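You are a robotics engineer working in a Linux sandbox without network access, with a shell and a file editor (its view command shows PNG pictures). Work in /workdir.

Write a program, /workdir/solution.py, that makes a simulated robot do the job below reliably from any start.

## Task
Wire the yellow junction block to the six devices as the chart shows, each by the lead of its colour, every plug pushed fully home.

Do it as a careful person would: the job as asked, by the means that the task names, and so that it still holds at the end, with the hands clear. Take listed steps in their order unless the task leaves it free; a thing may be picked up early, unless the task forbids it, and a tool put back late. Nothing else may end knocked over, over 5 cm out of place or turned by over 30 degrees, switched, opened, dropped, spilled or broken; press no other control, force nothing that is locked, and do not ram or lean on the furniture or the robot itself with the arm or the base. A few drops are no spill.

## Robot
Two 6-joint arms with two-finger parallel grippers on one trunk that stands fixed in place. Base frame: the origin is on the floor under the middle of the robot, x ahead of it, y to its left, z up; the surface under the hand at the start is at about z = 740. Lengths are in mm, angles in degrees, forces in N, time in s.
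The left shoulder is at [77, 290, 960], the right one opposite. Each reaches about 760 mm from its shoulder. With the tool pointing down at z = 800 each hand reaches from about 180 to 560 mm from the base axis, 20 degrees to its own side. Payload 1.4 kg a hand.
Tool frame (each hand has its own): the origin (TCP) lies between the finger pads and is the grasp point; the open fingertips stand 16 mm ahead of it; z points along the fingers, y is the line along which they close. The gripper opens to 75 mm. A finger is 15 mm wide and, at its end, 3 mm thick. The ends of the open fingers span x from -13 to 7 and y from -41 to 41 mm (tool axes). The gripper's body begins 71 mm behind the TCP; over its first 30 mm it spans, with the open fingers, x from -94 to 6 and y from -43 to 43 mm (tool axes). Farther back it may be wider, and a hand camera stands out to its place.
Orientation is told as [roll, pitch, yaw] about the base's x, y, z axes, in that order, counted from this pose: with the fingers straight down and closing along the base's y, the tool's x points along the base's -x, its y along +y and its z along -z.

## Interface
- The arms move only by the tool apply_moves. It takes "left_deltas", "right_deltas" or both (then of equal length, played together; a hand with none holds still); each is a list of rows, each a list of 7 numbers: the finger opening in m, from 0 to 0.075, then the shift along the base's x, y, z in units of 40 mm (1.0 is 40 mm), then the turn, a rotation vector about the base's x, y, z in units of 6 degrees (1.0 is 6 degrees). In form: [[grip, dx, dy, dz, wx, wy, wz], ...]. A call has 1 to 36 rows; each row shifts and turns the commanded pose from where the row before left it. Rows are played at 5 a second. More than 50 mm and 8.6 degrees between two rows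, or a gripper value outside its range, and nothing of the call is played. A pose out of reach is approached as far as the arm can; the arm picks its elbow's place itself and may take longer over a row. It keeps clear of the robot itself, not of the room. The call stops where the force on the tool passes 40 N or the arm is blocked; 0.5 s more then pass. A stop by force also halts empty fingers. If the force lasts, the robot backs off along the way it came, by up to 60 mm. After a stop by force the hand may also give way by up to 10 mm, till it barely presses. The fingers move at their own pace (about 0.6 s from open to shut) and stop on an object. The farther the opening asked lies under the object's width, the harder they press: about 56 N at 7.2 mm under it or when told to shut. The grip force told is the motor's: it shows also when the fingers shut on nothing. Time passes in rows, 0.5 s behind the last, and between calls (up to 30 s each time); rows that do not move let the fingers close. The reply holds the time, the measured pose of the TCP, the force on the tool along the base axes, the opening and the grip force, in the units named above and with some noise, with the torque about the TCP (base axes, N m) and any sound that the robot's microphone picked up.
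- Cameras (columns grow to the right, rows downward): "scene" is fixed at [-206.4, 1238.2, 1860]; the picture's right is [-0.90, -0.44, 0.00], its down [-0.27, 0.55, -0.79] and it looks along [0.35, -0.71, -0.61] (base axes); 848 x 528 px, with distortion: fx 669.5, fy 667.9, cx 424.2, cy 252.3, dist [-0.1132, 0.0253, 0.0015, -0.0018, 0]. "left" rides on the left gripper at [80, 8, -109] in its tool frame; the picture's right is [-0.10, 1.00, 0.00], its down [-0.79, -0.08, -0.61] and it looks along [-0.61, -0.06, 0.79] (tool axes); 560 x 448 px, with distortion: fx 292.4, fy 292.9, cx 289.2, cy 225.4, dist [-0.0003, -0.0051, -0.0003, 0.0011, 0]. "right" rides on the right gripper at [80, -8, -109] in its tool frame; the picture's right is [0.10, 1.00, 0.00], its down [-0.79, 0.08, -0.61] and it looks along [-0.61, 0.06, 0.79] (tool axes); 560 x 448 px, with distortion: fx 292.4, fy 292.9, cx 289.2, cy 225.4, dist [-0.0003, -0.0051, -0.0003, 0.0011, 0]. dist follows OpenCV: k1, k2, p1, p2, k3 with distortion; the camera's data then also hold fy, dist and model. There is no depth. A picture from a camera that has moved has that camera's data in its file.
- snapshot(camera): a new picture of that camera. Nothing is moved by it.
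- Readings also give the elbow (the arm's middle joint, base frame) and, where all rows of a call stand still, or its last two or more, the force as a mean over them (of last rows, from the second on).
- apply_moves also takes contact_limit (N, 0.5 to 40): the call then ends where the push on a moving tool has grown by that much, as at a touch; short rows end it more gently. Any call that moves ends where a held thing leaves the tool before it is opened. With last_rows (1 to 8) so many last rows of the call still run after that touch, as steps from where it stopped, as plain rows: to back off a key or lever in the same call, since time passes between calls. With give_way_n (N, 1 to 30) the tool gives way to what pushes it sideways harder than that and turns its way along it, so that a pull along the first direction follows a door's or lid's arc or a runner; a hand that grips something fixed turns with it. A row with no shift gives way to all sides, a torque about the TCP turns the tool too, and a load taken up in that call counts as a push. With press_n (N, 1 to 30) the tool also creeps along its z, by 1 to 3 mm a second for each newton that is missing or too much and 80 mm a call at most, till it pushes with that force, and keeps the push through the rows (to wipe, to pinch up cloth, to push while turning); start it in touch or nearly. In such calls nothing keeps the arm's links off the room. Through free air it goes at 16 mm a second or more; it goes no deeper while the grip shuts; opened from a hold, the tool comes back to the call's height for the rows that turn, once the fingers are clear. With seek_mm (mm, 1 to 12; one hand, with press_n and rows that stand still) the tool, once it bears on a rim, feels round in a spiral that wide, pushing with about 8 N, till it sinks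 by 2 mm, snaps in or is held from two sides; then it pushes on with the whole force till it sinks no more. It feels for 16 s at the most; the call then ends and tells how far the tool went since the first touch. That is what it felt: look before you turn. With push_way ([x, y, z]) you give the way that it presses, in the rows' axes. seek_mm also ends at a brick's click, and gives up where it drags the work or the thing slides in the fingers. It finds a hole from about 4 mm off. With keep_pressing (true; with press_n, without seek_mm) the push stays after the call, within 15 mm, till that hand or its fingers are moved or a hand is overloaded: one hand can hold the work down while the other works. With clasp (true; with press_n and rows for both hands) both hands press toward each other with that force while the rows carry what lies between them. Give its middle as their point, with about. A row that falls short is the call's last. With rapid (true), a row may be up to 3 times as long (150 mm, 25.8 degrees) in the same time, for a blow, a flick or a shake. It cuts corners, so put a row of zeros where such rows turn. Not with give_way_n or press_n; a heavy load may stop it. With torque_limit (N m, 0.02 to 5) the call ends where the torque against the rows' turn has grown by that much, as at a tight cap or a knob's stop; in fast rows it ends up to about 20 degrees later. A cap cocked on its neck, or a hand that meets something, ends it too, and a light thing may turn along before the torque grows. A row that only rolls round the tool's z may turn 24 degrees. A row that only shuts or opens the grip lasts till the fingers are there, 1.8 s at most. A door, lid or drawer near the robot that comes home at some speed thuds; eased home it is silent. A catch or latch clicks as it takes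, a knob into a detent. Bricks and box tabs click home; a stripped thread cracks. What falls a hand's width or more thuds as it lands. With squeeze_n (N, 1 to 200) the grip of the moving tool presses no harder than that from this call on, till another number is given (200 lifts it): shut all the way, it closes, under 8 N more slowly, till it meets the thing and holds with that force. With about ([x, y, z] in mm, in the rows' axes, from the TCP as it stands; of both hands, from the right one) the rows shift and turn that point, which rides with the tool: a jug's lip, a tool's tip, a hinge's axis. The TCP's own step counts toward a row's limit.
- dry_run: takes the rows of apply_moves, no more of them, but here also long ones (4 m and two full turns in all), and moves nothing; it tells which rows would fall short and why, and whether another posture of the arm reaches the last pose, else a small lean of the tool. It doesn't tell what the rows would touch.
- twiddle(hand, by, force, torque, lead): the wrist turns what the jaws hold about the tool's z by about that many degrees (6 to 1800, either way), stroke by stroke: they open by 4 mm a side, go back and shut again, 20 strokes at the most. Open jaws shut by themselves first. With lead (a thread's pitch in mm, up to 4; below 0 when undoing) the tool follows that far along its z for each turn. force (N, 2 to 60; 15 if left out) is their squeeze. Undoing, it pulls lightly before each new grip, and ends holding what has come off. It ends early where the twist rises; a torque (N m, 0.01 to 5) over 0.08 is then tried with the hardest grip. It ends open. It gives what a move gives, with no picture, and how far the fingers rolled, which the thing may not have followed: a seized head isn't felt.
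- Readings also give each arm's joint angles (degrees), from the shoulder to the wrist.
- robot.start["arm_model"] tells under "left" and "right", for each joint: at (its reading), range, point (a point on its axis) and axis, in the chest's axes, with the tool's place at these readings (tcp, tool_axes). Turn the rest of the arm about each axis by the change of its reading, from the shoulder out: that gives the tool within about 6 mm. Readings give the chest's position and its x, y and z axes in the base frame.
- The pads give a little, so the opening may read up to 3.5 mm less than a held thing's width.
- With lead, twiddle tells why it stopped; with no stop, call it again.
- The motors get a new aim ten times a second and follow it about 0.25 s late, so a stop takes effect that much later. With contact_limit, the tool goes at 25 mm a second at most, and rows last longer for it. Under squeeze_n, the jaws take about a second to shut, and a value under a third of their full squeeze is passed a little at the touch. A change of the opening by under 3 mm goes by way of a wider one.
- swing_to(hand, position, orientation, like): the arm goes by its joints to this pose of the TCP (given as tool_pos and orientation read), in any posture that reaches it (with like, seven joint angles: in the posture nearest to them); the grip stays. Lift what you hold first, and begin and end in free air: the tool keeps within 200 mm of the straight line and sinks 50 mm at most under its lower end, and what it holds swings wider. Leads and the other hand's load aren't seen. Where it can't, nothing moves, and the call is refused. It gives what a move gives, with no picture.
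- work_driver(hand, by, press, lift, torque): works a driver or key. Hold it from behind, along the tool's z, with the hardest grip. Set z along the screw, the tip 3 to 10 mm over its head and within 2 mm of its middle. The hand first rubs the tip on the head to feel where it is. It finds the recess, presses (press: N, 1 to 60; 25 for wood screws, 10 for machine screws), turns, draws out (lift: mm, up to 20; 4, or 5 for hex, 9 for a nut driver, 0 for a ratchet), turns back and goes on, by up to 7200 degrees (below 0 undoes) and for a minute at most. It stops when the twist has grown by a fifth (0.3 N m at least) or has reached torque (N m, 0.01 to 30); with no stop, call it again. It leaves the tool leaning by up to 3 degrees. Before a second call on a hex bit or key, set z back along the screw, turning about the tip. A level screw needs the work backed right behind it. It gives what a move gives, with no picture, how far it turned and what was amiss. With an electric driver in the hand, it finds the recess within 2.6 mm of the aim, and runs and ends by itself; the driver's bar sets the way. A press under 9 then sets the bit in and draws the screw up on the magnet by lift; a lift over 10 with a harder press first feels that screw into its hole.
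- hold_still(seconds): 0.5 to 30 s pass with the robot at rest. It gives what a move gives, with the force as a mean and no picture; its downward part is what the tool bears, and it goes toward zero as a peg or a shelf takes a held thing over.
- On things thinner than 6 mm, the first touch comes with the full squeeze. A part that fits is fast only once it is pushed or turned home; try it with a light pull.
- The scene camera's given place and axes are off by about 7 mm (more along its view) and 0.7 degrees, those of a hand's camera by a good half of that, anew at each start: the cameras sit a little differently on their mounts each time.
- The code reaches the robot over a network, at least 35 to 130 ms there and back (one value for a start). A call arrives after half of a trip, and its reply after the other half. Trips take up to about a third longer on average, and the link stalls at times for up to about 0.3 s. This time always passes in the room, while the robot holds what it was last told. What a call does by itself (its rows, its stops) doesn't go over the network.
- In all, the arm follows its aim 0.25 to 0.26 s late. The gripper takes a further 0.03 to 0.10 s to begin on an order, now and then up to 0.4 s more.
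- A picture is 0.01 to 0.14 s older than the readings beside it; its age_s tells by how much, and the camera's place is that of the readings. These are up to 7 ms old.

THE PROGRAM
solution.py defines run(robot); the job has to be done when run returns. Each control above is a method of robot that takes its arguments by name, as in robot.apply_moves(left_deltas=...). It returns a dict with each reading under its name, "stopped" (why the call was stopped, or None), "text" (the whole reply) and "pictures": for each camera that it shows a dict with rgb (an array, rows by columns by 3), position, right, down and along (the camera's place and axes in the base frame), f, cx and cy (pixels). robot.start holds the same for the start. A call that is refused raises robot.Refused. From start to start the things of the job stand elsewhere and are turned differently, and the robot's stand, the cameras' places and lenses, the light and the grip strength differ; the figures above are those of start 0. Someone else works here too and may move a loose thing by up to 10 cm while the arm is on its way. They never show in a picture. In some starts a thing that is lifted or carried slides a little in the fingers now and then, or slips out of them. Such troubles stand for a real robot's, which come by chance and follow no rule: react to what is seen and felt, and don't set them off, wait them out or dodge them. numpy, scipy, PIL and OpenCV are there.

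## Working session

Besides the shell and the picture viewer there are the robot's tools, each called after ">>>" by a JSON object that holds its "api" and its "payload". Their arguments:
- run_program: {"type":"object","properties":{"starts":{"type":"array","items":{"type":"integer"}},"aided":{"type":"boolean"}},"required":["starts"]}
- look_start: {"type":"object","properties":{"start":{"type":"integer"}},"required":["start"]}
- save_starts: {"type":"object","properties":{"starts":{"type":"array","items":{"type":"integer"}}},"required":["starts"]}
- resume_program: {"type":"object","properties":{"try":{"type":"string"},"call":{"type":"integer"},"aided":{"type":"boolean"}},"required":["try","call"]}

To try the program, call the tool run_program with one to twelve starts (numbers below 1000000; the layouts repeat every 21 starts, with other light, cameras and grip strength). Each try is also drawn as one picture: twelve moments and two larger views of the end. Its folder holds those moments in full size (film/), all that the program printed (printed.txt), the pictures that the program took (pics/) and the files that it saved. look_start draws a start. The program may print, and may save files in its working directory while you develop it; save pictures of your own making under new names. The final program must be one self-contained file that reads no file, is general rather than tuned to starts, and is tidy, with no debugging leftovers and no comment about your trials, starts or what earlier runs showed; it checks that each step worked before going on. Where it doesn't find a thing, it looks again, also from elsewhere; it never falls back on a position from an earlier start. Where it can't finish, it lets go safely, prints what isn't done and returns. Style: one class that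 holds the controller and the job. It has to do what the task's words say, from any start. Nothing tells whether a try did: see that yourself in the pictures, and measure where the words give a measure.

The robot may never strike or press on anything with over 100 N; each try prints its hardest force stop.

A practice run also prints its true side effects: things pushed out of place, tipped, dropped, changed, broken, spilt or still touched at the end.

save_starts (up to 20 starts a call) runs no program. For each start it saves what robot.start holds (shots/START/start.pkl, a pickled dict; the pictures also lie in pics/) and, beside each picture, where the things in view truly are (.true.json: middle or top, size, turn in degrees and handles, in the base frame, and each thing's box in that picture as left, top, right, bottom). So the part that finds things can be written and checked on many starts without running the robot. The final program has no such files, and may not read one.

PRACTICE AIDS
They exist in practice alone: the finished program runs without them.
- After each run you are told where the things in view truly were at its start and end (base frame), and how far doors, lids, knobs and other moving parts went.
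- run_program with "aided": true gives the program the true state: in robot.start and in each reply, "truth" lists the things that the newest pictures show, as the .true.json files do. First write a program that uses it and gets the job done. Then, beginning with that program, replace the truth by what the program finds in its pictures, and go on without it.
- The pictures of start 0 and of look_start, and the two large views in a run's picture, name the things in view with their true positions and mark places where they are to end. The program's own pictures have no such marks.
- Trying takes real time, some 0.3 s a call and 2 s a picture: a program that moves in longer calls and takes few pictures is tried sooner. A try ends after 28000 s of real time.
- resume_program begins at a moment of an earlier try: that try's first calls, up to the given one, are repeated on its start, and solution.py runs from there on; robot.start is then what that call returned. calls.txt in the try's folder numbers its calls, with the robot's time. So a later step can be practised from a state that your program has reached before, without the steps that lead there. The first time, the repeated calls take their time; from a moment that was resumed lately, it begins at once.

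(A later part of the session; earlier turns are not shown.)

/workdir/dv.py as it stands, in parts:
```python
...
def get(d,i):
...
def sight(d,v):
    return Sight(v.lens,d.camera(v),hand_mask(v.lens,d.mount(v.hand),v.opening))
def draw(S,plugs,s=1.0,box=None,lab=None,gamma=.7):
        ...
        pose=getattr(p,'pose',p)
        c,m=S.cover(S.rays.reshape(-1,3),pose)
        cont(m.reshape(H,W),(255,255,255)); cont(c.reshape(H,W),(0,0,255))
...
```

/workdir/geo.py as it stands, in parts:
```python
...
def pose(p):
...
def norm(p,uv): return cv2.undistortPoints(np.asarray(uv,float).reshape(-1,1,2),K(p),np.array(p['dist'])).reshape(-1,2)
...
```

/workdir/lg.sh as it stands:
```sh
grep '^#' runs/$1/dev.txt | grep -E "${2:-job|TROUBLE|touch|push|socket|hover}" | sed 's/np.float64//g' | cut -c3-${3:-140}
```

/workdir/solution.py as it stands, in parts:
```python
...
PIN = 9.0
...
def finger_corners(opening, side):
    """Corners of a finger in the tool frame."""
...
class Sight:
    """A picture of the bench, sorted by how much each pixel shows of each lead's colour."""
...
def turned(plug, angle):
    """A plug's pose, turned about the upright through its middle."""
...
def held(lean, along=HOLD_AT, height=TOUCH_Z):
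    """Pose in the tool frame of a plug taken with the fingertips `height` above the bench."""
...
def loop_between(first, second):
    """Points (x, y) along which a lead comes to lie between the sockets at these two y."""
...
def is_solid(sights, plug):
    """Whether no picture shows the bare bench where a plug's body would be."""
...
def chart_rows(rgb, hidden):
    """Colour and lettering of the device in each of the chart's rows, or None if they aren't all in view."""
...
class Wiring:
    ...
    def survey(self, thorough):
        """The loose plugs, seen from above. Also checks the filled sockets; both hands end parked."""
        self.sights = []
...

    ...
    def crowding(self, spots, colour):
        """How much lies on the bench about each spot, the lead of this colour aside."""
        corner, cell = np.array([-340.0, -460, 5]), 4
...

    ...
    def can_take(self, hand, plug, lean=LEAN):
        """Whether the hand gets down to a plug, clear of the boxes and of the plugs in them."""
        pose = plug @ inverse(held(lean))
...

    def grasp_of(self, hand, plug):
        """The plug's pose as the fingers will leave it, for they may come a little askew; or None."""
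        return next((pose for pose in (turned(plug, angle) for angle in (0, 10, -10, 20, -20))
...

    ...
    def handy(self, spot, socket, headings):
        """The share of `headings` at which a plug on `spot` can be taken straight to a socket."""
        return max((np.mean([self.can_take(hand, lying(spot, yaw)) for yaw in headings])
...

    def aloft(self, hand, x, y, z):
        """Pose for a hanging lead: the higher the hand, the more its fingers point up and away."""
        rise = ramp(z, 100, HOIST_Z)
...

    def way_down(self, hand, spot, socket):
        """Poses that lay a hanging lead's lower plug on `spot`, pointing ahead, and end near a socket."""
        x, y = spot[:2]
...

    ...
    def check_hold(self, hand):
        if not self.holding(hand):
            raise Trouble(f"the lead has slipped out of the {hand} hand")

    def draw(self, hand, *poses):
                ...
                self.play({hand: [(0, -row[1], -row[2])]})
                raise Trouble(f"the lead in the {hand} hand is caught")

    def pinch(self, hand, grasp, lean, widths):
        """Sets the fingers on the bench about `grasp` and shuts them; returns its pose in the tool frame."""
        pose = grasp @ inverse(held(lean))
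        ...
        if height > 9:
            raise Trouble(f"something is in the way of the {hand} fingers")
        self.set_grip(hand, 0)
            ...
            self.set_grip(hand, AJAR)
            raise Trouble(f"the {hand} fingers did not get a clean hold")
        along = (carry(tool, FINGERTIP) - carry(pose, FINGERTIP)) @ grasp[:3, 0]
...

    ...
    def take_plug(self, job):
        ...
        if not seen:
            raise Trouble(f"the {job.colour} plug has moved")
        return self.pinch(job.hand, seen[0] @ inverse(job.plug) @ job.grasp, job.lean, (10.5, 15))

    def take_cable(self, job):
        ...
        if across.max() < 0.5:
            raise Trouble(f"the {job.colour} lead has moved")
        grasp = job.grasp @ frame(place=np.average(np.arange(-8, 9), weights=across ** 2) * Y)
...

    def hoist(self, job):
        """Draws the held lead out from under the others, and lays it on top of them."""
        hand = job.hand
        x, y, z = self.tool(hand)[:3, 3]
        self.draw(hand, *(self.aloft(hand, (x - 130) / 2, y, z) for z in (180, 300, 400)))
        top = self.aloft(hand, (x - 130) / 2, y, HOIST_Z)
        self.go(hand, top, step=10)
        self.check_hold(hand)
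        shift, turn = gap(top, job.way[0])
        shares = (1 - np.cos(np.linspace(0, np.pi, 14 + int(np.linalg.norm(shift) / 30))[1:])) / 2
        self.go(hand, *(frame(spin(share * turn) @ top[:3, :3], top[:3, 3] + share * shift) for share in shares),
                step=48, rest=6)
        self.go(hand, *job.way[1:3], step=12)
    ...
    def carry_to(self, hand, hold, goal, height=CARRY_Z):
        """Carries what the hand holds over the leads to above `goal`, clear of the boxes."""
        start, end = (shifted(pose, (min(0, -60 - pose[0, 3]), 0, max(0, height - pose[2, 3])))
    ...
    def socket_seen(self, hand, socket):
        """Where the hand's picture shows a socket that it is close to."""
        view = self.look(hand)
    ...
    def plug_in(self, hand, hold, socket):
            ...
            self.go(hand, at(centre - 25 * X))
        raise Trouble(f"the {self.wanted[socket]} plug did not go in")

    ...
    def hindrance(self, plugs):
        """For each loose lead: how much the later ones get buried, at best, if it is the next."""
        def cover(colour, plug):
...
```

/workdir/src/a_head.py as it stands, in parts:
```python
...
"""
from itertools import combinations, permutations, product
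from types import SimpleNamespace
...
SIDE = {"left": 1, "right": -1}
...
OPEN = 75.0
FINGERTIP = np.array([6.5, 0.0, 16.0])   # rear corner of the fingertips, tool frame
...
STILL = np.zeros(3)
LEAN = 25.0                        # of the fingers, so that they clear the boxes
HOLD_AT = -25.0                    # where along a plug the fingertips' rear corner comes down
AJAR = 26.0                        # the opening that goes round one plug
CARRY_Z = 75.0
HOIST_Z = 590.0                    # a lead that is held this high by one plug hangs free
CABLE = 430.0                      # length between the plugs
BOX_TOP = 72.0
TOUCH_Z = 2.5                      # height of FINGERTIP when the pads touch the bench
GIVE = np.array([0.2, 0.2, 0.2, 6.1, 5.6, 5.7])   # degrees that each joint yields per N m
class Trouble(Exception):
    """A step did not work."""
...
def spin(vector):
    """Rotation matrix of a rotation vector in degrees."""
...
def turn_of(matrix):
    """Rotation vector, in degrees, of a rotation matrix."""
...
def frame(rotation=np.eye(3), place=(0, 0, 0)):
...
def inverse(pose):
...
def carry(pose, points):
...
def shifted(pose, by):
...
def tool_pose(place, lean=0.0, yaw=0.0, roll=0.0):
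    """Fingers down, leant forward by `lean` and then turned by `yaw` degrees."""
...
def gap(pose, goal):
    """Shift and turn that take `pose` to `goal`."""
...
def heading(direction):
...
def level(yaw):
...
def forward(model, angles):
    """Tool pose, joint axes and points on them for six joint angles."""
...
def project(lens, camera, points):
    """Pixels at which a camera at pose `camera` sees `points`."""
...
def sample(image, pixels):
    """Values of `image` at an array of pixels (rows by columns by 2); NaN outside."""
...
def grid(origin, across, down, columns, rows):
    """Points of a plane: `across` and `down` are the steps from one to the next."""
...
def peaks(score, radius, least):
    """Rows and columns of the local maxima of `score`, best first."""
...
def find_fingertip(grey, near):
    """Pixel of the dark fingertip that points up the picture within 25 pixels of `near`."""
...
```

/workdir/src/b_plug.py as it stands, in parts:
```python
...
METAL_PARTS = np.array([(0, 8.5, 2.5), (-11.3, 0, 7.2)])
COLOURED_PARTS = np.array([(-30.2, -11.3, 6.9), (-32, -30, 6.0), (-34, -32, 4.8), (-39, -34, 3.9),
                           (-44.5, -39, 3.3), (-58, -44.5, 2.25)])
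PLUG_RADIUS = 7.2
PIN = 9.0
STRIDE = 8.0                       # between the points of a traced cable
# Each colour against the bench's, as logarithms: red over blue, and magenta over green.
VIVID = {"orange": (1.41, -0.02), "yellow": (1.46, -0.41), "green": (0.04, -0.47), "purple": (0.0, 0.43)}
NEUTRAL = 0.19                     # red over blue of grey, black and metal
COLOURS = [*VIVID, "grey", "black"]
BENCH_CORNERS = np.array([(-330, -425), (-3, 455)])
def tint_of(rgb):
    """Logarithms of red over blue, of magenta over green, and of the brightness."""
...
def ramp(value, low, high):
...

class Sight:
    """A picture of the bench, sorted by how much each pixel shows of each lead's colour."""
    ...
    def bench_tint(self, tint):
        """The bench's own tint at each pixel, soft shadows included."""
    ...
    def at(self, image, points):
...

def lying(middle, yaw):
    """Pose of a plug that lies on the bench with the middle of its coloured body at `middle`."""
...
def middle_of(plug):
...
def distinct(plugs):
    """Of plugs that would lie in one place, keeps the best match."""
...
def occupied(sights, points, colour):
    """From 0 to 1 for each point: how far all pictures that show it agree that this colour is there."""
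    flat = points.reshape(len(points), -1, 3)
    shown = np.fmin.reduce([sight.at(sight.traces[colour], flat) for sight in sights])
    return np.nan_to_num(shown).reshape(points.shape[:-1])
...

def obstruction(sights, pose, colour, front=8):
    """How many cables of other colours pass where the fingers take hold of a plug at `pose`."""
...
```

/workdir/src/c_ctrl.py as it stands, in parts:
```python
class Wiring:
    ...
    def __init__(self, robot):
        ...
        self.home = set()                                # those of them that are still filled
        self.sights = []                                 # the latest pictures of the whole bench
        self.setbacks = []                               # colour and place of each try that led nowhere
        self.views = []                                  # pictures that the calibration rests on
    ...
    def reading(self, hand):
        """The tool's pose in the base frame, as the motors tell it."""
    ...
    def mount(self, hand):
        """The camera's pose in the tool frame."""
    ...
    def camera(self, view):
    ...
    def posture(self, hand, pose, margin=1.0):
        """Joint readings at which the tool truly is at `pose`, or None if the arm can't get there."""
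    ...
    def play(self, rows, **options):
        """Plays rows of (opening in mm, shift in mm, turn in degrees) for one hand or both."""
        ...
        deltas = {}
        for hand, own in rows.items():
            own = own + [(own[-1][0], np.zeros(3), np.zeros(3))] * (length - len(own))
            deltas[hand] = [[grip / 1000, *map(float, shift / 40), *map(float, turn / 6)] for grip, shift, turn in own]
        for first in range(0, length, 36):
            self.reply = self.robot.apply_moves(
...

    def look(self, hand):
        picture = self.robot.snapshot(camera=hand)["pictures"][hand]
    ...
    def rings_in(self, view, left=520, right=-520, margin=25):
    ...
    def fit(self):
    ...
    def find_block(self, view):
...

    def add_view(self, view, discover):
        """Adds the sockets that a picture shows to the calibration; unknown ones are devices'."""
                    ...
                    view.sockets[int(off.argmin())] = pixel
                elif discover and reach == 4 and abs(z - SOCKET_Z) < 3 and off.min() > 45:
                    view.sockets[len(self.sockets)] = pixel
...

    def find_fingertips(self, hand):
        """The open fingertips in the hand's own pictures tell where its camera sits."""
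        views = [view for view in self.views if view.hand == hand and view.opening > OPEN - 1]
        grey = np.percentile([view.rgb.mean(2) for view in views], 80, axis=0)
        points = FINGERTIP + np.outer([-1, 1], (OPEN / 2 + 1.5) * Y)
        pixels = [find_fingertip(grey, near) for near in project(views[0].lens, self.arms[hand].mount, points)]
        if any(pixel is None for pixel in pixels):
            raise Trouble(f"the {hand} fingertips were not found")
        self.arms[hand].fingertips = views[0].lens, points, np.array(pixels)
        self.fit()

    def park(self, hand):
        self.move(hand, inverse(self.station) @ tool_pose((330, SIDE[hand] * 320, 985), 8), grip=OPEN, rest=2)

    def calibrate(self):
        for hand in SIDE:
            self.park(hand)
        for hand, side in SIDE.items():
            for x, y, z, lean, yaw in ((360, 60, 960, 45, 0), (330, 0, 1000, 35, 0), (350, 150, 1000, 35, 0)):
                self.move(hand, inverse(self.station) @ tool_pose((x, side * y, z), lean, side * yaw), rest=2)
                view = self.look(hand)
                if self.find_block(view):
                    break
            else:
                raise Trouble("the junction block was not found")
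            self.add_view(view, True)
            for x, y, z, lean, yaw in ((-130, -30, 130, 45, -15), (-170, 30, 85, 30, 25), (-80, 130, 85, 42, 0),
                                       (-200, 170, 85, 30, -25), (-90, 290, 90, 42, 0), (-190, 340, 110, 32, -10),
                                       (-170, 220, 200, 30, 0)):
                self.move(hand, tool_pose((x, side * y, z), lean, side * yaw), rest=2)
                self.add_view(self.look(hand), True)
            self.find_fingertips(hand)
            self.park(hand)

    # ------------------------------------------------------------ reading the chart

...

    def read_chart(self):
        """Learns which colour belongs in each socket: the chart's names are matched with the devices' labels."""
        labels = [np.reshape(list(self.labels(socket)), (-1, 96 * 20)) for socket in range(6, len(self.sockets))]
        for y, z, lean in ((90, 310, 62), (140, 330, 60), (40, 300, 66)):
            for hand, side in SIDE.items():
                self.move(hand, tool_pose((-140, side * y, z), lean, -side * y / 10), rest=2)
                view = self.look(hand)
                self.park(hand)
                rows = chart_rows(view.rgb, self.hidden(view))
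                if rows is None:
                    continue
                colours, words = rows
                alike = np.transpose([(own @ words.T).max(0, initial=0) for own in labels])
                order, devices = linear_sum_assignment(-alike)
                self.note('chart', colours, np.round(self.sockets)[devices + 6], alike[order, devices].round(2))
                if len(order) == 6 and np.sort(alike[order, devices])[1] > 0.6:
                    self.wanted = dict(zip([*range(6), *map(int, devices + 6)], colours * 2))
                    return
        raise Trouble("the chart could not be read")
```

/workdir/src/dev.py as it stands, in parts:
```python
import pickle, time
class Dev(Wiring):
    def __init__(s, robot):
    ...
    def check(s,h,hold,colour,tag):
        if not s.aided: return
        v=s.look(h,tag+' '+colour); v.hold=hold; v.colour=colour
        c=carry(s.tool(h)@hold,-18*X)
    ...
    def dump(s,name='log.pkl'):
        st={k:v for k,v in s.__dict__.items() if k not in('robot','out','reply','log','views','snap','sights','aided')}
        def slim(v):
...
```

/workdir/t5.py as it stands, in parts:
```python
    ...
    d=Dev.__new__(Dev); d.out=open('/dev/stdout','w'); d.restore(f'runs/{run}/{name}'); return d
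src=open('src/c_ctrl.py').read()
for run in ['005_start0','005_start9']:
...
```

View /workdir/tmp/a.png

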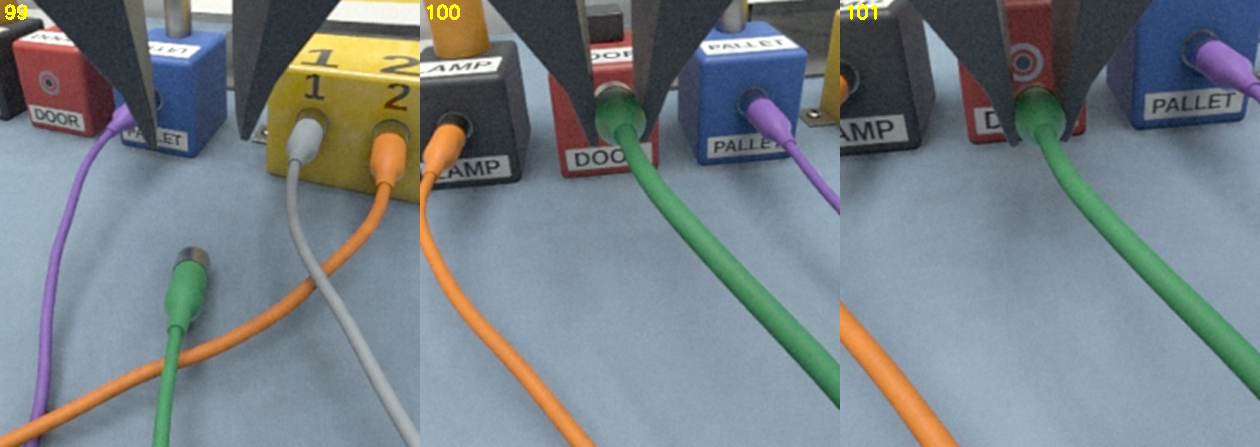

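```bash
cd /workdir && cp -r src src_v2 && python3 - <<'E'
import re
p='src/b_plug.py'; s=open(p).read()
a=s.index('class Sight:'); b=s.index('def lying(middle, yaw):')
new='''def bench_tint(tint, on_bench):
    """The bench's own tint at each pixel, soft shadows included."""
    small, weight = tint[::4, ::4], on_bench[::4, ::4].astype(np.float32)
    bench = np.median(small[weight > 0] if weight.any() else small.reshape(-1, 3), axis=0)
    for spread, reach in ((0.12, 24), (0.08, 10), (0.07, 4), (0.06, 2.5)):
        alike = weight * np.exp(-(((small - bench) * (1, 1, 0.2)) ** 2).sum(2) / spread ** 2).astype(np.float32)
        bench = ((cv2.GaussianBlur(small * alike[..., None], (0, 0), reach) + 0.01 * bench)
                 / (cv2.GaussianBlur(alike, (0, 0), reach)[..., None] + 0.01))
    return cv2.resize(bench.astype(np.float32), tint.shape[1::-1])


def sight_of(lens, camera, hidden):
    """A picture of the bench, sorted by how much each pixel shows of each lead's colour."""
    height, width = hidden.shape
    ray = rays(lens, camera, np.mgrid[:height, :width][::-1].reshape(2, -1).T).reshape(height, width, 3)
    ground = camera[:2, 3] - ray[..., :2] * (camera[2, 3] / np.minimum(ray[..., 2:], -1e-3))
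    on_bench = ~hidden & ((ground > BENCH_CORNERS[0]) & (ground < BENCH_CORNERS[1])).all(2)
    tint = tint_of(cv2.GaussianBlur(lens["rgb"].astype(np.float32), (0, 0), 0.7))
    tint = tint - bench_tint(tint, on_bench)
    tints = np.float32(list(VIVID.values()))
    length = np.linalg.norm(tints, axis=1)
    along = tint[..., :2] @ (tints.T / length)
    shares = {name: ramp(along[..., k] / length[k], 0.25, 0.75) * (along.argmax(2) == k)
              for k, name in enumerate(VIVID)}
    vivid = np.max(list(shares.values()), axis=0)
    plain = 1 - cv2.dilate(ramp(vivid, 0.1, 0.6), np.ones((5, 5), np.uint8))
    neutral = ramp(tint[..., 0] / NEUTRAL, 0.25, 0.75)
    dark = ramp(-tint[..., 2], 0.15, 0.35)
    black = dark * ramp(tint[..., 0] - 0.15 * tint[..., 2], 0.07, 0.17) * (1 - vivid)
    shares.update(grey=neutral * (1 - dark) * plain, black=black)
    solid = np.max([vivid, neutral, black], axis=0)
    sure = {**shares, "black": black * ramp(-tint[..., 2], 0.25, 0.45) * plain, "any": solid}
    traces = {name: np.where(on_bench, ramp(cv2.GaussianBlur(share, (0, 0), 0.8), 0.15, 0.45), np.nan)
              for name, share in sure.items()}
    return SimpleNamespace(lens=lens, camera=camera, hidden=hidden, on_bench=on_bench, shares=shares, solid=solid,
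                           plain=plain, traces=traces,
                           rays=(ray / np.linalg.norm(ray, axis=2, keepdims=True)).astype(np.float32))


def seen_at(sight, image, points):
    """Values of one of a sight's images where it shows `points`."""
    return sample(image, project(sight.lens, sight.camera, points))


def window_on(sight, plug, colour, reach):
    """Rays, colour shares, solidity and weights of the pixels within `reach` of a plug's axis."""
    ends = carry(plug, np.outer((-48, 4), X))
    scale = sight.lens["f"] / np.linalg.norm(ends.mean(0) - sight.camera[:3, 3])
    mask = np.zeros(sight.hidden.shape, np.uint8)
    cv2.line(mask, *project(sight.lens, sight.camera, ends).round().astype(int).tolist(), 1, int(2 * reach * scale) + 1)
    stride = max(1, int(scale * 0.9 + 0.5))
    where = tuple(stride * k for k in np.nonzero((mask & ~sight.hidden)[::stride, ::stride]))
    others = np.max([sight.shares[name][where] for name in VIVID if name != colour], axis=0)
    return SimpleNamespace(eye=sight.camera[:3, 3], focal=sight.lens["f"], rays=sight.rays[where],
                           own=sight.shares[colour][where], solid=sight.solid[where], uncovered=1 - others,
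                           plain=sight.plain[where], like_metal={"grey": 1, "black": 1, "yellow": 0.5}.get(colour, 0))


def silhouette(window, plug):
    """How much of each of a window's pixels the plug's coloured parts and its metal would take up."""
    axis, origin = plug[:3, 0].astype(np.float32), (plug[:3, 3] - window.eye).astype(np.float32)
    cos = window.rays @ axis
    sin2 = np.maximum(1 - cos * cos, 1e-3)
    aside2 = (window.rays @ np.cross(axis, origin)) ** 2 / sin2
    along = (cos * (window.rays @ origin) - axis @ origin) / sin2
    stretch = sin2 / np.maximum(cos * cos, 0.04)
    blur = 2.5 * np.linalg.norm(origin) / window.focal
    covers = []
    for parts in (COLOURED_PARTS, METAL_PARTS):
        first, last, radius = parts.T.astype(np.float32)[..., None]
        inside = (radius - np.sqrt(aside2 + (along - np.clip(along, first, last)) ** 2 * stretch)).max(0)
        covers.append(np.clip(0.5 + inside / blur, 0, 1))
    coloured, metal = covers
    return (coloured, metal * (1 - coloured)) if axis @ origin > 0 else (coloured * (1 - metal), metal)


def plug_misfit(window, plug):
    coloured, metal = silhouette(window, plug)
    return np.r_[(window.own - coloured) * (1 - metal * window.like_metal) * window.uncovered,
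                 (window.solid - coloured - metal) * window.plain]


def plug_match(sight, plug, colour):
    """From 0 to 1: how well the picture shows a plug of that colour at that pose."""
    window = window_on(sight, plug, colour, 11)
    coloured, metal = silhouette(window, plug)
    shown = seen_at(sight, ~sight.hidden, carry(plug, np.outer((-42, -30, -20, -10, 0), X))[None])
    if not (shown > 0.5).all() or metal.sum() < 3:
        return 0.0
    own = window.own * (1 - metal * window.like_metal)
    shape = (own * coloured).sum() / np.sqrt((own * own).sum() * (window.uncovered * coloured ** 2).sum() + 1e-3)
    collar = 1 - ((1 - window.solid) * window.plain * metal).sum() / metal.sum()
    crowd = window.solid[coloured + metal < 0.1].mean()
    return float(shape * min(1.0, 0.25 + collar) * min(1.0, 1.6 - crowd))


def fit_plug(sight, guess, colour):
    """The pose near `guess` at which the picture shows a lying plug."""
    def pose_of(values):
        return lying(middle_of(guess)[:2] + values[:2], heading(guess[:3, 0]) + 2 * values[2])

    def misfit(values):
        return np.r_[plug_misfit(window, pose_of(values)), values / 10]

    def slopes(values):
        return np.transpose([misfit(values + step) - misfit(values - step) for step in 0.5 * np.eye(3)])

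    best = np.zeros(3)
    for _ in range(2):
        window = window_on(sight, pose_of(best), colour, 12)
        best = least_squares(misfit, best, jac=slopes, method="lm", ftol=1e-3).x
    return pose_of(best)


def find_plugs(sight, around, reach, colours):
    """The plugs that lie on the bench within `reach` of `around`, best match first."""
    corner = np.array([min(around[0] + reach, -8), around[1] + reach, PLUG_RADIUS])
    points = grid(corner, -Y, -X, 2 * reach, int(corner[0] - max(around[0] - reach, BENCH_CORNERS[0, 0])))
    disc = cv2.getStructuringElement(cv2.MORPH_ELLIPSE, (11, 11)).astype(np.float32)
    found = []
    for colour in colours:
        share = np.nan_to_num(seen_at(sight, sight.shares[colour] * sight.on_bench, points))
        score = cv2.GaussianBlur(cv2.filter2D(share, -1, disc / disc.sum()), (0, 0), 2)
        for row, column in peaks(score, 9, 0.6)[:5]:
            middle = points[row, column]
            window = window_on(sight, lying(middle, 0) @ frame(place=2 * X), colour, 30)
            guesses = [lying(middle + shift * level(yaw), yaw) for yaw in range(0, 360, 15) for shift in (-6, 0, 6)]
            guesses.sort(key=lambda guess: (plug_misfit(window, guess) ** 2).sum())
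            for guess in guesses[0], next(other for other in guesses if other[:3, 0] @ guesses[0][:3, 0] < -0.7):
                plug = fit_plug(sight, guess, colour)
                found.append(SimpleNamespace(colour=colour, pose=plug, match=plug_match(sight, plug, colour)))
    return distinct(found)


'''
s=s[:a]+new+s[b:]
s=s.replace('sight.at(sight.traces[colour], flat)','seen_at(sight, sight.traces[colour], flat)')
a=s.index('def obstruction(')
s=s[:a]+'''def obstruction(sights, pose, colour):
    """How many cables of other colours pass where the fingers take hold of a plug, or over its tail."""
    heights = np.arange(2.0, 46, 3)
    local = grid(np.array([-62, -15, -pose[2, 3]]), 2 * X, 2 * Y, 35, 16)
    points = carry(pose, local) + heights[:, None, None, None] * Z
    others = {name: occupied(sights, points, name) for name in COLOURS if name != colour}
    for sight in sights:
        ray = points - sight.camera[:3, 3]
        from_collar = np.linalg.norm(np.cross(ray, carry(pose, -3 * X) - sight.camera[:3, 3]), axis=-1)
        for name in others.keys() - VIVID.keys():
            others[name] *= from_collar > 13 * np.linalg.norm(ray, axis=-1)
    harm = np.max(list(others.values()), axis=0) * (0.3 + 0.7 * ramp(heights, 9, 14))[:, None, None]
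    return float((harm.max(0) * np.where(local[..., 0] < -39, 0.4, 1)).sum() * 4 / 180)


def cable_pieces(sights, colour):
    """Poses, as of plugs, at which a straight piece of this colour's lead lies on the bench."""
    points = grid(np.array([-240.0, BENCH_CORNERS[0, 1], 3]), 2 * Y, 2 * X, 440, 105)
    shown = occupied(sights, points, colour).astype(np.float32)
    yaws, scores = range(-90, 90, 15), []
    for yaw in yaws:
        end = (7 * level(yaw)[1::-1]).round().astype(int)
        stroke = cv2.line(np.zeros((15, 15), np.float32), (7 - end).tolist(), (7 + end).tolist(), 1)
        scores.append(cv2.GaussianBlur(cv2.filter2D(shown, -1, stroke / stroke.sum()), (0, 0), 0.7))
    return [lying(points[row, column], yaws[np.argmax([score[row, column] for score in scores])])
            for row, column in peaks(np.max(scores, axis=0), 6, 0.6)[:30]]
'''
s=s.replace('STRIDE = 8.0                       # between the points of a traced cable\n','')
open(p,'w').write(s)

p='src/c_ctrl.py'; s=open(p).read()
s=s.replace('''        self.sights = [] ''','''        self.doubtful = set()                            # those of them whose plug may have been drawn back
        self.popped = False                              # whether a plug was heard to give since the last survey
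        self.heard = ""                                  # what the last move told
        self.sights = [] ''')
a=s.index('        for first in range(0, length, 36):'); b=s.index('        for hand, own in rows.items():\n            arm = self.arms[hand]\n            arm.grip')
s=s[:a]+'''        self.heard = ""
        for first in range(0, length, 36):
            try:
                self.reply = self.robot.apply_moves(
                    **{hand + "_deltas": own[first:first + 36] for hand, own in deltas.items()}, **options)
            except self.robot.Refused as refusal:
                raise Trouble(f"a move was refused: {refusal}") from refusal
            self.heard += self.reply["text"]
            cut_short = self.reply["stopped"] or ("out of reach" if "out of reach" in self.reply["text"] else None)
            if cut_short:
                break
        self.popped |= "pop" in self.heard
'''+s[b:]
open(p,'w').write(s)
E
grep -n "def play" -A32 src/c_ctrl.py | head -5
```

```text
82:    def play(self, rows, **options):
83-        """Plays rows of (opening in mm, shift in mm, turn in degrees) for one hand or both."""
84-        length = max(map(len, rows.values()))
85-        deltas = {}
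86-        for hand, own in rows.items():
```

```bash
cd /workdir && python3 - <<'E'
p='src/c_ctrl.py'; s=open(p).read()
a=s.index('    def play(self, rows'); b=s.index('    def look(self, hand):')
s=s[:a]+'''    def play(self, hand, rows, **options):
        """Plays rows of (shift in mm, turn in degrees); returns why they were cut short, if they were."""
        arm = self.arms[hand]
        deltas = [[arm.grip / 1000, *map(float, shift / 40), *map(float, turn / 6)] for shift, turn in rows]
        self.heard, cut_short = "", None
        while deltas and not cut_short:
            try:
                self.reply = self.robot.apply_moves(**{hand + "_deltas": deltas[:36]}, **options)
            except self.robot.Refused as refusal:
                raise Trouble(f"a move was refused: {refusal}") from refusal
            self.heard += self.reply["text"]
            cut_short = self.reply["stopped"] or ("out of reach" if "out of reach" in self.reply["text"] else None)
            deltas = deltas[36:]
        self.popped |= "pop" in self.heard
        for shift, turn in rows:
            arm.aim = frame(spin(turn) @ arm.aim[:3, :3], arm.aim[:3, 3] + shift)
        if cut_short:
            arm.aim = self.reading(hand)
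        return cut_short

    def follow(self, hand, aims, step=40, rest=0, **options):
        """Takes the arm's command through `aims`, at most `step` mm a row, and rests for `rest` rows."""
        rows = []
        for last, aim in zip([self.arms[hand].aim, *aims], aims):
            shift, turn = gap(last, aim)
            count = int(max(np.linalg.norm(shift) / step, np.linalg.norm(turn) / 6)) + 1
            rows += [(shift / count, turn / count)] * count
        return self.play(hand, rows + [(STILL, STILL)] * rest, **options)

    def aim_for(self, hand, pose, point=STILL, force=0):
        """The command under which the soft arm rests at `pose` while the tool's `point` pushes along x with `force`."""
        model = self.arms[hand].model
        angles = self.posture(hand, pose)
        if angles is None:
            raise Trouble(f"the {hand} hand cannot reach {pose[:3, 3].round()}")
        tool, axes, points = forward(model, angles)
        torque = np.einsum("ij,ij->i", axes, np.cross(carry(tool, point) - points, self.station[:3, 0] * force))
        give = GIVE * torque / 1000
        return forward(model, angles + np.sign(give) * np.interp(np.abs(give), (0, 12, 25), (0, 12, 16.5)))[0]

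    def move(self, hand, *poses, step=30, grip=None, **options):
        """Takes the tool through `poses`; returns why it was cut short, if it was."""
        aims = [self.aim_for(hand, pose) for pose in poses]
        if grip is not None:
            self.arms[hand].grip = grip
        return self.follow(hand, aims, step, **options)

    def go(self, hand, *poses, **options):
        cut_short = self.move(hand, *poses, **options)
        if cut_short:
            raise Trouble(f"the {hand} hand was stopped: {cut_short}")

    def go_by(self, hand, shift, **options):
        return self.follow(hand, [shifted(self.arms[hand].aim, self.station[:3, :3] @ shift)], **options)

    def settle(self, hand, pose):
        """Makes up for what the arm trails behind its command."""
        for _ in range(2):
            shift = gap(self.tool(hand), pose)[0]
            if np.abs(shift).max() < 0.7:
                break
            self.go_by(hand, shift, rest=2)

    def set_grip(self, hand, grip):
        self.move(hand, grip=grip, rest=1)

    def park(self, hand):
        self.move(hand, inverse(self.station) @ tool_pose((330, SIDE[hand] * 320, 985), 8), grip=OPEN, rest=2)

'''+s[b:]
a=s.index('    def find_fingertips(self'); b=s.index('    # ------------------------------------------------------------ reading the chart')
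s=s[:a]+'''    def find_fingertips(self, hand):
        """The open fingertips in the hand's own pictures tell where its camera sits."""
        views = [view for view in self.views if view.hand == hand]
        grey = np.percentile([view.rgb.mean(2) for view in views], 80, axis=0)
        points = FINGERTIP + np.outer([-1, 1], (OPEN / 2 + 1.5) * Y)
        pixels = [find_fingertip(grey, near) for near in project(views[0].lens, self.arms[hand].mount, points)]
        if all(pixel is not None for pixel in pixels):
            self.arms[hand].fingertips = views[0].lens, points, np.array(pixels)
            self.fit()

    def seek_block(self, hand):
        for x, y, z, lean in ((360, 60, 960, 45), (330, 0, 1000, 35), (350, 150, 1000, 35), (340, 60, 920, 40)):
            place = np.array([x, SIDE[hand] * y, z])
            self.move(hand, inverse(self.station) @ tool_pose(place, lean), rest=2)
            view = self.look(hand)
            if self.find_block(view):
                return self.add_view(view)
        raise Trouble("the junction block was not found")

    def study_boxes(self, hand, aside):
        """Looks at the sockets from many sides, which calibrates the arm and its camera."""
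        side = SIDE[hand]
        if all(view.hand != hand for view in self.views):
            self.seek_block(hand)
        for x, y, z, lean, yaw in ((-130, -30, 130, 45, -15), (-170, 30, 85, 30, 25), (-80, 130, 85, 42, 0),
                                   (-200, 170, 85, 30, -25), (-90, 290, 90, 42, 0), (-190, 340, 110, 32, -10),
                                   (-170, 220, 200, 30, 0)):
            self.move(hand, tool_pose((x, side * (y + aside), z + aside / 2), lean, side * yaw), rest=2)
            self.add_view(self.look(hand))
        self.find_fingertips(hand)
        self.park(hand)

'''+s[b:]
s=s.replace('def add_view(self, view, discover):','def add_view(self, view):').replace('elif discover and reach == 4','elif reach == 4')
a=s.index('    def read_chart(self):')
s=s[:a]+'''    def read_chart(self):
        """Learns which colour belongs in each socket: the chart's names are matched with the devices' labels."""
        labels = [np.reshape(list(self.labels(socket)), (-1, 96 * 20)) for socket in range(6, len(self.sockets))]
        alike = np.zeros((6, len(labels)))
        for pitch, hand in product((8, 4, 12), SIDE):
            camera = frame(spin(-pitch * Y) @ np.transpose([Y, Z, X]), (-300, 25, 260))
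            self.move(hand, camera @ inverse(self.mount(hand)), grip=4, rest=2)
            view = self.look(hand)
            self.park(hand)
            rows = chart_rows(view.rgb, self.hidden(view))
            if rows is None:
                continue
            colours, words = rows
            alike = np.maximum(alike, np.transpose([(own @ words.T).max(0, initial=0) for own in labels]))
            order, devices = linear_sum_assignment(-alike)
            self.note('chart', colours, np.round(self.sockets)[devices + 6], alike[order, devices].round(2))
            if (alike[order, devices] > 0.6).sum() >= min(6, len(labels) - 1):
                self.wanted = dict(zip([*range(6), *map(int, devices + 6)], colours * 2))
                return

    def prepare(self):
        """Finds all sockets, calibrates both arms on them and reads the chart."""
        for hand in SIDE:
            self.park(hand)
        for aside in (0, 20, 40):
            for hand in SIDE:
                self.study_boxes(hand, aside)
            if len(self.sockets) >= 12 and (aside or all(arm.fingertips for arm in self.arms.values())):
                self.read_chart()
            if self.wanted:
                self.pluggers = {k: [hand for hand in SIDE if self.can_plug(hand, k)] for k in self.wanted}
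                return
        raise Trouble("the chart could not be read" if len(self.sockets) >= 12 else "not all sockets were found")
'''
open(p,'w').write(s)
E
cat > src/d_job.py <<'E'

    # ------------------------------------------------------------ looking at the bench

    def sight(self, hand):
        view = self.look(hand)
        return sight_of(view.lens, self.camera(view), self.hidden(view))

    def ends(self, colour):
        return [socket for socket, wanted in self.wanted.items() if wanted == colour]

    def missing(self, colour):
        return [socket for socket in self.ends(colour) if socket not in self.home]

    def survey(self, thorough):
        """The loose plugs, seen from above. Also checks the filled sockets; both hands end parked."""
        self.sights = []
        places = [(-190, 130, 170, 18)] + thorough * [(-170, 340, 170, 18), (-210, 350, 250, -6), (-210, 90, 250, -6)]
        for hand, side in SIDE.items():
            for x, y, z, lean in places:
                self.move(hand, tool_pose((x, side * y, z), lean), grip=OPEN, rest=2)
                self.sights.append(self.sight(hand))
            self.park(hand)
        self.sights += [self.sight(hand) for hand in SIDE]
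        self.home = {socket for socket in self.pushed if self.shows_stub(socket, "any")}
        unsure = [socket for socket in self.home if not self.shows_stub(socket, self.wanted[socket])]
        colours = [colour for colour in COLOURS if self.missing(colour) or set(unsure) & set(self.ends(colour))]
        found = distinct([plug for sight in self.sights
                          for plug in find_plugs(sight, (-170, sight.camera[1, 3]), 240, colours)
                          if plug.match > 0.75 and middle_of(plug.pose)[0] < -22 and is_solid(self.sights, plug)])
        for socket in unsure:
            colour = self.wanted[socket]
            if sum(plug.colour == colour and plug.match > 0.9 for plug in found) > len(self.missing(colour)):
                self.home.remove(socket)
        plugs = []
        for colour in colours:
            plugs += [plug for plug in found if plug.colour == colour][:len(self.missing(colour))]
        for plug in plugs:
            plug.obstruction = obstruction(self.sights, plug.pose, plug.colour)
        if self.popped:
            tugged = {k for lost in self.pushed - self.home for k in self.ends(self.wanted[lost])}
            self.doubtful |= tugged or self.home
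            self.popped = False
        return plugs

    def shows_stub(self, socket, colour):
        """Whether the pictures show a cable of this colour leaving a socket."""
        points = (self.socket(socket) + grid(np.array([-56, -3, 0]), 1.5 * Y, 2 * X, 5, 8)
                  + np.array([-3, 0, 3])[:, None, None, None] * Z)
        return occupied(self.sights, points, colour).max((0, 2)).mean() > 0.4

    def crowding(self, spots, colour):
        """How much lies on the bench about each spot, the lead of this colour aside."""
        corner, cell = np.array([-340.0, -460, 5]), 4
        points = grid(corner, cell * Y, cell * X, 240, 90)
        total, weight = 0.003, 0.01
        for sight in self.sights:
            others = np.clip(sight.solid - cv2.dilate(sight.shares[colour], np.ones((5, 5), np.uint8)), 0, 1)
            shown = seen_at(sight, np.where(sight.on_bench, others, np.nan), points)
            near = np.isfinite(shown) * np.exp(-np.abs(points[..., 1] - sight.camera[1, 3]) / 100)
            total, weight = total + np.nan_to_num(shown) * near, weight + near
        crowd = cv2.GaussianBlur((total / weight).astype(np.float32), (0, 0), 18 / cell)
        return np.nan_to_num(sample(crowd, (spots[None, :, ::-1] - corner[1::-1]) / cell)[0], nan=1)

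    # ------------------------------------------------------------ what the arms can do

    def can_reach(self, hand, pose):
        """Whether the joints reach a pose, with the camera clear of the trunk."""
        camera = self.station @ pose @ self.mount(hand)
        return (camera[0, 3] > 205 or pose[2, 3] > 150) and self.posture(hand, pose, 4) is not None

    def can_take(self, hand, plug, lean=LEAN):
        """Whether the hand gets down to a plug, clear of the boxes and of the plugs in them."""
        pose = plug @ inverse(held(lean))
        corners = carry(pose, np.vstack([finger_corners(AJAR, side) for side in (1, -1)]))
        edges = corners + np.linspace(0, 1, 8)[:, None, None, None] * (corners[:, None] - corners)
        if ((edges[..., 0] > -3) & (edges[..., 2] < BOX_TOP)).any():
            return False
        for socket in self.home:
            x, y, _ = carry(inverse(plug), self.socket(socket) - np.outer((10, 25, 42), X)).T
            if ((-55 < x) & (x < 6) & (np.abs(y) < 31)).any():
                return False
        return all(self.can_reach(hand, shifted(pose, height * Z)) for height in (0, 110))

    def grasp_of(self, hand, plug):
        """The plug's pose as the fingers will leave it, for they may come a little askew; or None."""
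        return next((pose for pose in (turned(plug, angle) for angle in (0, 10, -10, 20, -20))
                     if self.can_take(hand, pose)), None)

    def can_plug(self, hand, socket):
        return all(self.can_reach(hand, frame(place=self.socket(socket) + off) @ inverse(held(LEAN)))
                   for off in (5 * X, 40 * Z - 60 * X))

    def handy(self, spot, socket, headings):
        """The share of `headings` at which a plug on `spot` can be taken straight to a socket."""
        return max((np.mean([self.can_take(hand, lying(spot, yaw)) for yaw in headings])
                    for hand in self.pluggers[socket]), default=0)

    def aloft(self, hand, x, y, z, early=0):
        """Pose for a hanging lead: the higher the hand, the more its fingers point up and away."""
        rise = ramp(z, 100, HOIST_Z)
        bearing = heading(carry(self.station, (x, y, z)) - self.arms[hand].model.points[0])
        return tool_pose((x, y, z), LEAN + 85 * rise + early * (1 - rise), min(0.5, 1.5 * rise) * bearing)

    def way_up(self, hand):
        """Poses that hoist a lead. The plug is soon tilted up, so that cables slide off its tail."""
        x, y, z = self.tool(hand)[:3, 3]
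        way = [shifted(self.tool(hand), 25 * Z)]
        for height in (115, 200, 400, HOIST_Z):
            poses = [self.aloft(hand, (x - 130) / 2, y, height, early) for early in (35, 20, 0)]
            way.append(next((pose for pose in poses if self.can_reach(hand, pose)), poses[-1]))
        return way

    def way_down(self, hand, spot, socket):
        """Poses that lay a hanging lead's lower plug on `spot`, pointing ahead, and end near a socket."""
        x, y = spot
        span = self.sockets[socket] - y
        return [self.aloft(hand, *place) for place in (
            (x + 35, y, HOIST_Z), (x + 35, y, 490), (x - 20, y, 420), (x - 55, y + 0.3 * span, 300),
            (-150, y + 0.8 * span, 170))]

    # ------------------------------------------------------------ handling a lead

    def holding(self, hand):
        return self.arms[hand].grip == 0 and self.reply[hand + "_width"] > 1

    def check_hold(self, hand):
        if not self.holding(hand):
            raise Trouble(f"the lead has slipped out of the {hand} hand")

    def shut_on(self, hand, widths):
        self.set_grip(hand, 0)
        self.note('width', self.reply[hand + "_width"])
        if not widths[0] < self.reply[hand + "_width"] < widths[1]:
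            self.set_grip(hand, AJAR)
            raise Trouble(f"the {hand} fingers did not get a clean hold")

    def pinch(self, hand, grasp, lean, widths):
        """Sets the fingers on the bench about `grasp` and shuts them; returns its pose in the tool frame."""
        pose = grasp @ inverse(held(lean))
        self.go(hand, shifted(pose, 18 * Z), rest=1)
        self.move(hand, shifted(pose, 2 * Z), shifted(pose, -6 * Z), step=3, contact_limit=7, rest=2)
        tool = self.tool(hand)
        height = carry(tool, FINGERTIP)[2]
        self.note('touch', 'height', height.round(1))
        if height > 9:
            raise Trouble(f"something is in the way of the {hand} fingers")
        self.shut_on(hand, widths)
        along = (carry(tool, FINGERTIP) - carry(pose, FINGERTIP)) @ grasp[:3, 0]
        lean -= turn_of(pose[:3, :3].T @ tool[:3, :3])[1]
        return held(lean, HOLD_AT + along, height if height > 4 else TOUCH_Z)

    def hover(self, job):
        """Brings the fingers over their place and looks again."""
        pose = job.grasp @ inverse(held(job.lean))
        self.go(job.hand, shifted(pose, 110 * Z), shifted(pose, CARRY_Z * Z), grip=AJAR, rest=2)
        return self.sight(job.hand)

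    def take_plug(self, job):
        seen = [plug.pose for plug in find_plugs(self.hover(job), middle_of(job.grasp), 40, [job.colour])
                if plug.match > 0.75 and plug.pose[:3, 0] @ job.plug[:3, 0] > 0.9
                and np.linalg.norm(middle_of(plug.pose) - middle_of(job.plug)) < 20]
        if not seen:
            raise Trouble(f"the {job.colour} plug has moved")
        return self.pinch(job.hand, seen[0] @ inverse(job.plug) @ job.grasp, job.lean, PLUG_WIDTHS)

    def take_cable(self, job):
        points = carry(job.grasp, grid(np.array([-28, -8, 3 - PLUG_RADIUS]), Y, X, 17, 16))
        across = occupied([self.hover(job)], points, job.colour).mean(0)
        if across.max() < 0.5:
            raise Trouble(f"the {job.colour} lead has moved")
        grasp = job.grasp @ frame(place=np.average(np.arange(-8, 9), weights=across ** 2) * Y)
        return self.pinch(job.hand, grasp, job.lean, (1, PLUG_WIDTHS[1]))

    def take_from_socket(self, job):
        hand, hold = job.hand, held(job.lean)
        pose = job.grasp @ inverse(hold)
        self.go(hand, shifted(pose, (-40, 0, 90)), shifted(pose, (-10, 0, 30)), grip=AJAR, rest=1)
        self.move(hand, pose, step=4, contact_limit=9, rest=2)
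        if np.linalg.norm(gap(self.tool(hand), pose)[0]) > 6:
            raise Trouble(f"something is in the way of the {hand} fingers")
        self.settle(hand, pose)
        self.shut_on(hand, PLUG_WIDTHS)
        self.pull_out(hand, hold, job.grasp[:3, 3])
        self.pushed.discard(job.source)
        return hold

    def draw(self, hand, *poses):
        """Moves what the hand holds gently; gives up where it is caught twice."""
        for _ in range(2):
            corners = np.array([pose[:3, 3] for pose in (self.tool(hand), *poses)])
            cut_short = self.move(hand, *poses, step=20, contact_limit=10)
            self.check_hold(hand)
            if not cut_short:
                return
            self.note('caught', cut_short)
            away = np.linalg.norm(corners - self.tool(hand)[:3, 3], axis=1)
            legs = np.diff(corners, axis=0)
            leg = (away[:-1] + away[1:] - np.linalg.norm(legs, axis=1)).argmin()
            self.go_by(hand, -legs[leg] * min(30, away[leg]) / max(1, np.linalg.norm(legs[leg])), step=15)
            poses = poses[leg:]
        raise Trouble(f"the lead in the {hand} hand is caught")

    def hoist(self, job):
        """Draws the held lead out from under the others, and lays it on top of them."""
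        hand = job.hand
        way = self.way_up(hand)
        self.draw(hand, *way)
        shift, turn = gap(way[-1], job.way[0])
        shares = (1 - np.cos(np.linspace(0, np.pi, 14 + int(np.linalg.norm(shift) / 30))[1:])) / 2
        glide = [frame(spin(share * turn) @ way[-1][:3, :3], way[-1][:3, 3] + share * shift) for share in shares]
        self.go(hand, *glide, step=48, rest=6)
        self.go(hand, *job.way[1:3], step=12)
        self.go(hand, *job.way[3:], step=20)
        self.check_hold(hand)

    def carry_to(self, hand, hold, goal):
        """Carries what the hand holds over the leads to above `goal`, clear of the boxes."""
        start, end = (shifted(pose, (min(0, -60 - pose[0, 3]), 0, max(0, CARRY_Z - pose[2, 3])))
                      for pose in (self.tool(hand) @ hold, goal))
        turn = heading(end[:3, 0]) - heading(start[:3, 0])
        halfway = frame(spin(-turn / 2 * Z) @ end[:3, :3], (start[:3, 3] + end[:3, 3]) / 2)
        way = [start, end] if abs(turn) < 150 else [start, halfway, end]
        self.draw(hand, *(pose @ inverse(hold) for pose in way))

    def put_down(self, job, hold):
        """Lays what the hand holds on a good place; if it is caught on the way, where it is."""
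        hand = job.hand
        with suppress(Trouble):
            self.carry_to(hand, hold, self.resting_place(job))
        above = self.tool(hand) @ hold
        pose = lying(middle_of(above), heading(above[:3, 0])) @ inverse(hold)
        self.move(hand, shifted(pose, 18 * Z), step=15)
        self.move(hand, pose, step=4, contact_limit=7)
        self.let_go(hand)

    def let_go(self, hand):
        self.set_grip(hand, max(AJAR, self.arms[hand].grip))
        tool = self.tool(hand)
        back = shifted(tool, -40 * tool[:3, 2])
        way = back, shifted(back, max(0, 120 - back[2, 3]) * Z)
        self.move(hand, *(pose for pose in way if self.posture(hand, pose) is not None))

    # ------------------------------------------------------------ plugging in

    def socket_seen(self, hand, socket):
        """Where the hand's picture shows a socket that it is close to."""
        view = self.look(hand)
        centre = self.socket(socket)
        places, _ = self.rings_in(view, centre[1] + 22, centre[1] - 22, 22)
        self.note('socket', socket, (places - centre[1:]).round(1).tolist())
        near = [place for place in places if np.linalg.norm(place - centre[1:]) < 6]
        return np.r_[0, near[0]] if near else centre

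    def press(self, hand, hold, place, forces, trail=STILL):
        """Pushes the held plug at `place` along x with one force after the other; returns how deep it reads."""
        pose = frame(place=place) @ inverse(hold)
        self.follow(hand, [shifted(self.aim_for(hand, pose, hold[:3, 3], force), trail) for force in forces])
        return (self.tool(hand) @ hold)[0, 3]

    def pull_out(self, hand, hold, place):
        popped = self.popped
        for force in range(6, 27, 4):
            depth = self.press(hand, hold, place, [2 - force, -force, -force])
            self.note('pull', force, depth.round(1), 'pop' in self.heard)
            if depth < -20:
                self.go(hand, frame(place=place - 30 * X) @ inverse(hold))
                self.popped = popped
                return
        self.press(hand, hold, place, [-12, 0, 5, 10, 15, 15, 7, 0])
        self.let_go(hand)
        raise Trouble(f"the plug in the {hand} hand is stuck")

    def plug_in(self, hand, hold, socket):
        """Pushes the held plug in till it snaps and withstands a light pull, and lets go of it."""
        def at(place):
            return frame(place=place) @ inverse(hold)

        centre = self.socket(socket)
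        self.carry_to(hand, hold, frame(place=centre))
        self.check(hand, hold, self.wanted[socket], 'carried')
        self.go(hand, at(centre - 50 * X), at(centre - 34 * X), step=15, rest=2)
        centre = self.socket_seen(hand, socket)
        for place in centre + 2.5 * np.array([STILL, Z, -Z, Y, -Y]):
            near = at(place - (PIN + 4) * X)
            self.go(hand, near, step=8, rest=2)
            self.settle(hand, near)
            self.check_hold(hand)
            trail = gap(self.aim_for(hand, near), self.arms[hand].aim)[0]
            self.go_by(hand, (PIN + 4) * X, step=5)
            snapped = "snap" in self.heard
            deep = self.press(hand, hold, place, [2, 4, 6, 8, 10, 12, 14, 15, 15, 15], trail)
            snapped |= "snap" in self.heard
            depth = self.press(hand, hold, place, [11, 7, 3, 0, -2, -4, -4, -4], trail)
            self.note('push', (place - centre).round(1), snapped, 'deep', deep.round(1), 'pulled', depth.round(1))
            if snapped and depth > -12 and "pop" not in self.heard:
                self.press(hand, hold, place, [-2, 0, 1, 1], trail)
                self.pushed.add(socket)
                self.doubtful.discard(socket)
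                self.let_go(hand)
                return
            self.pull_out(hand, hold, place)
        raise Trouble(f"the {self.wanted[socket]} plug did not go in")

    # ------------------------------------------------------------ choosing what to do

    def tried(self, what, place):
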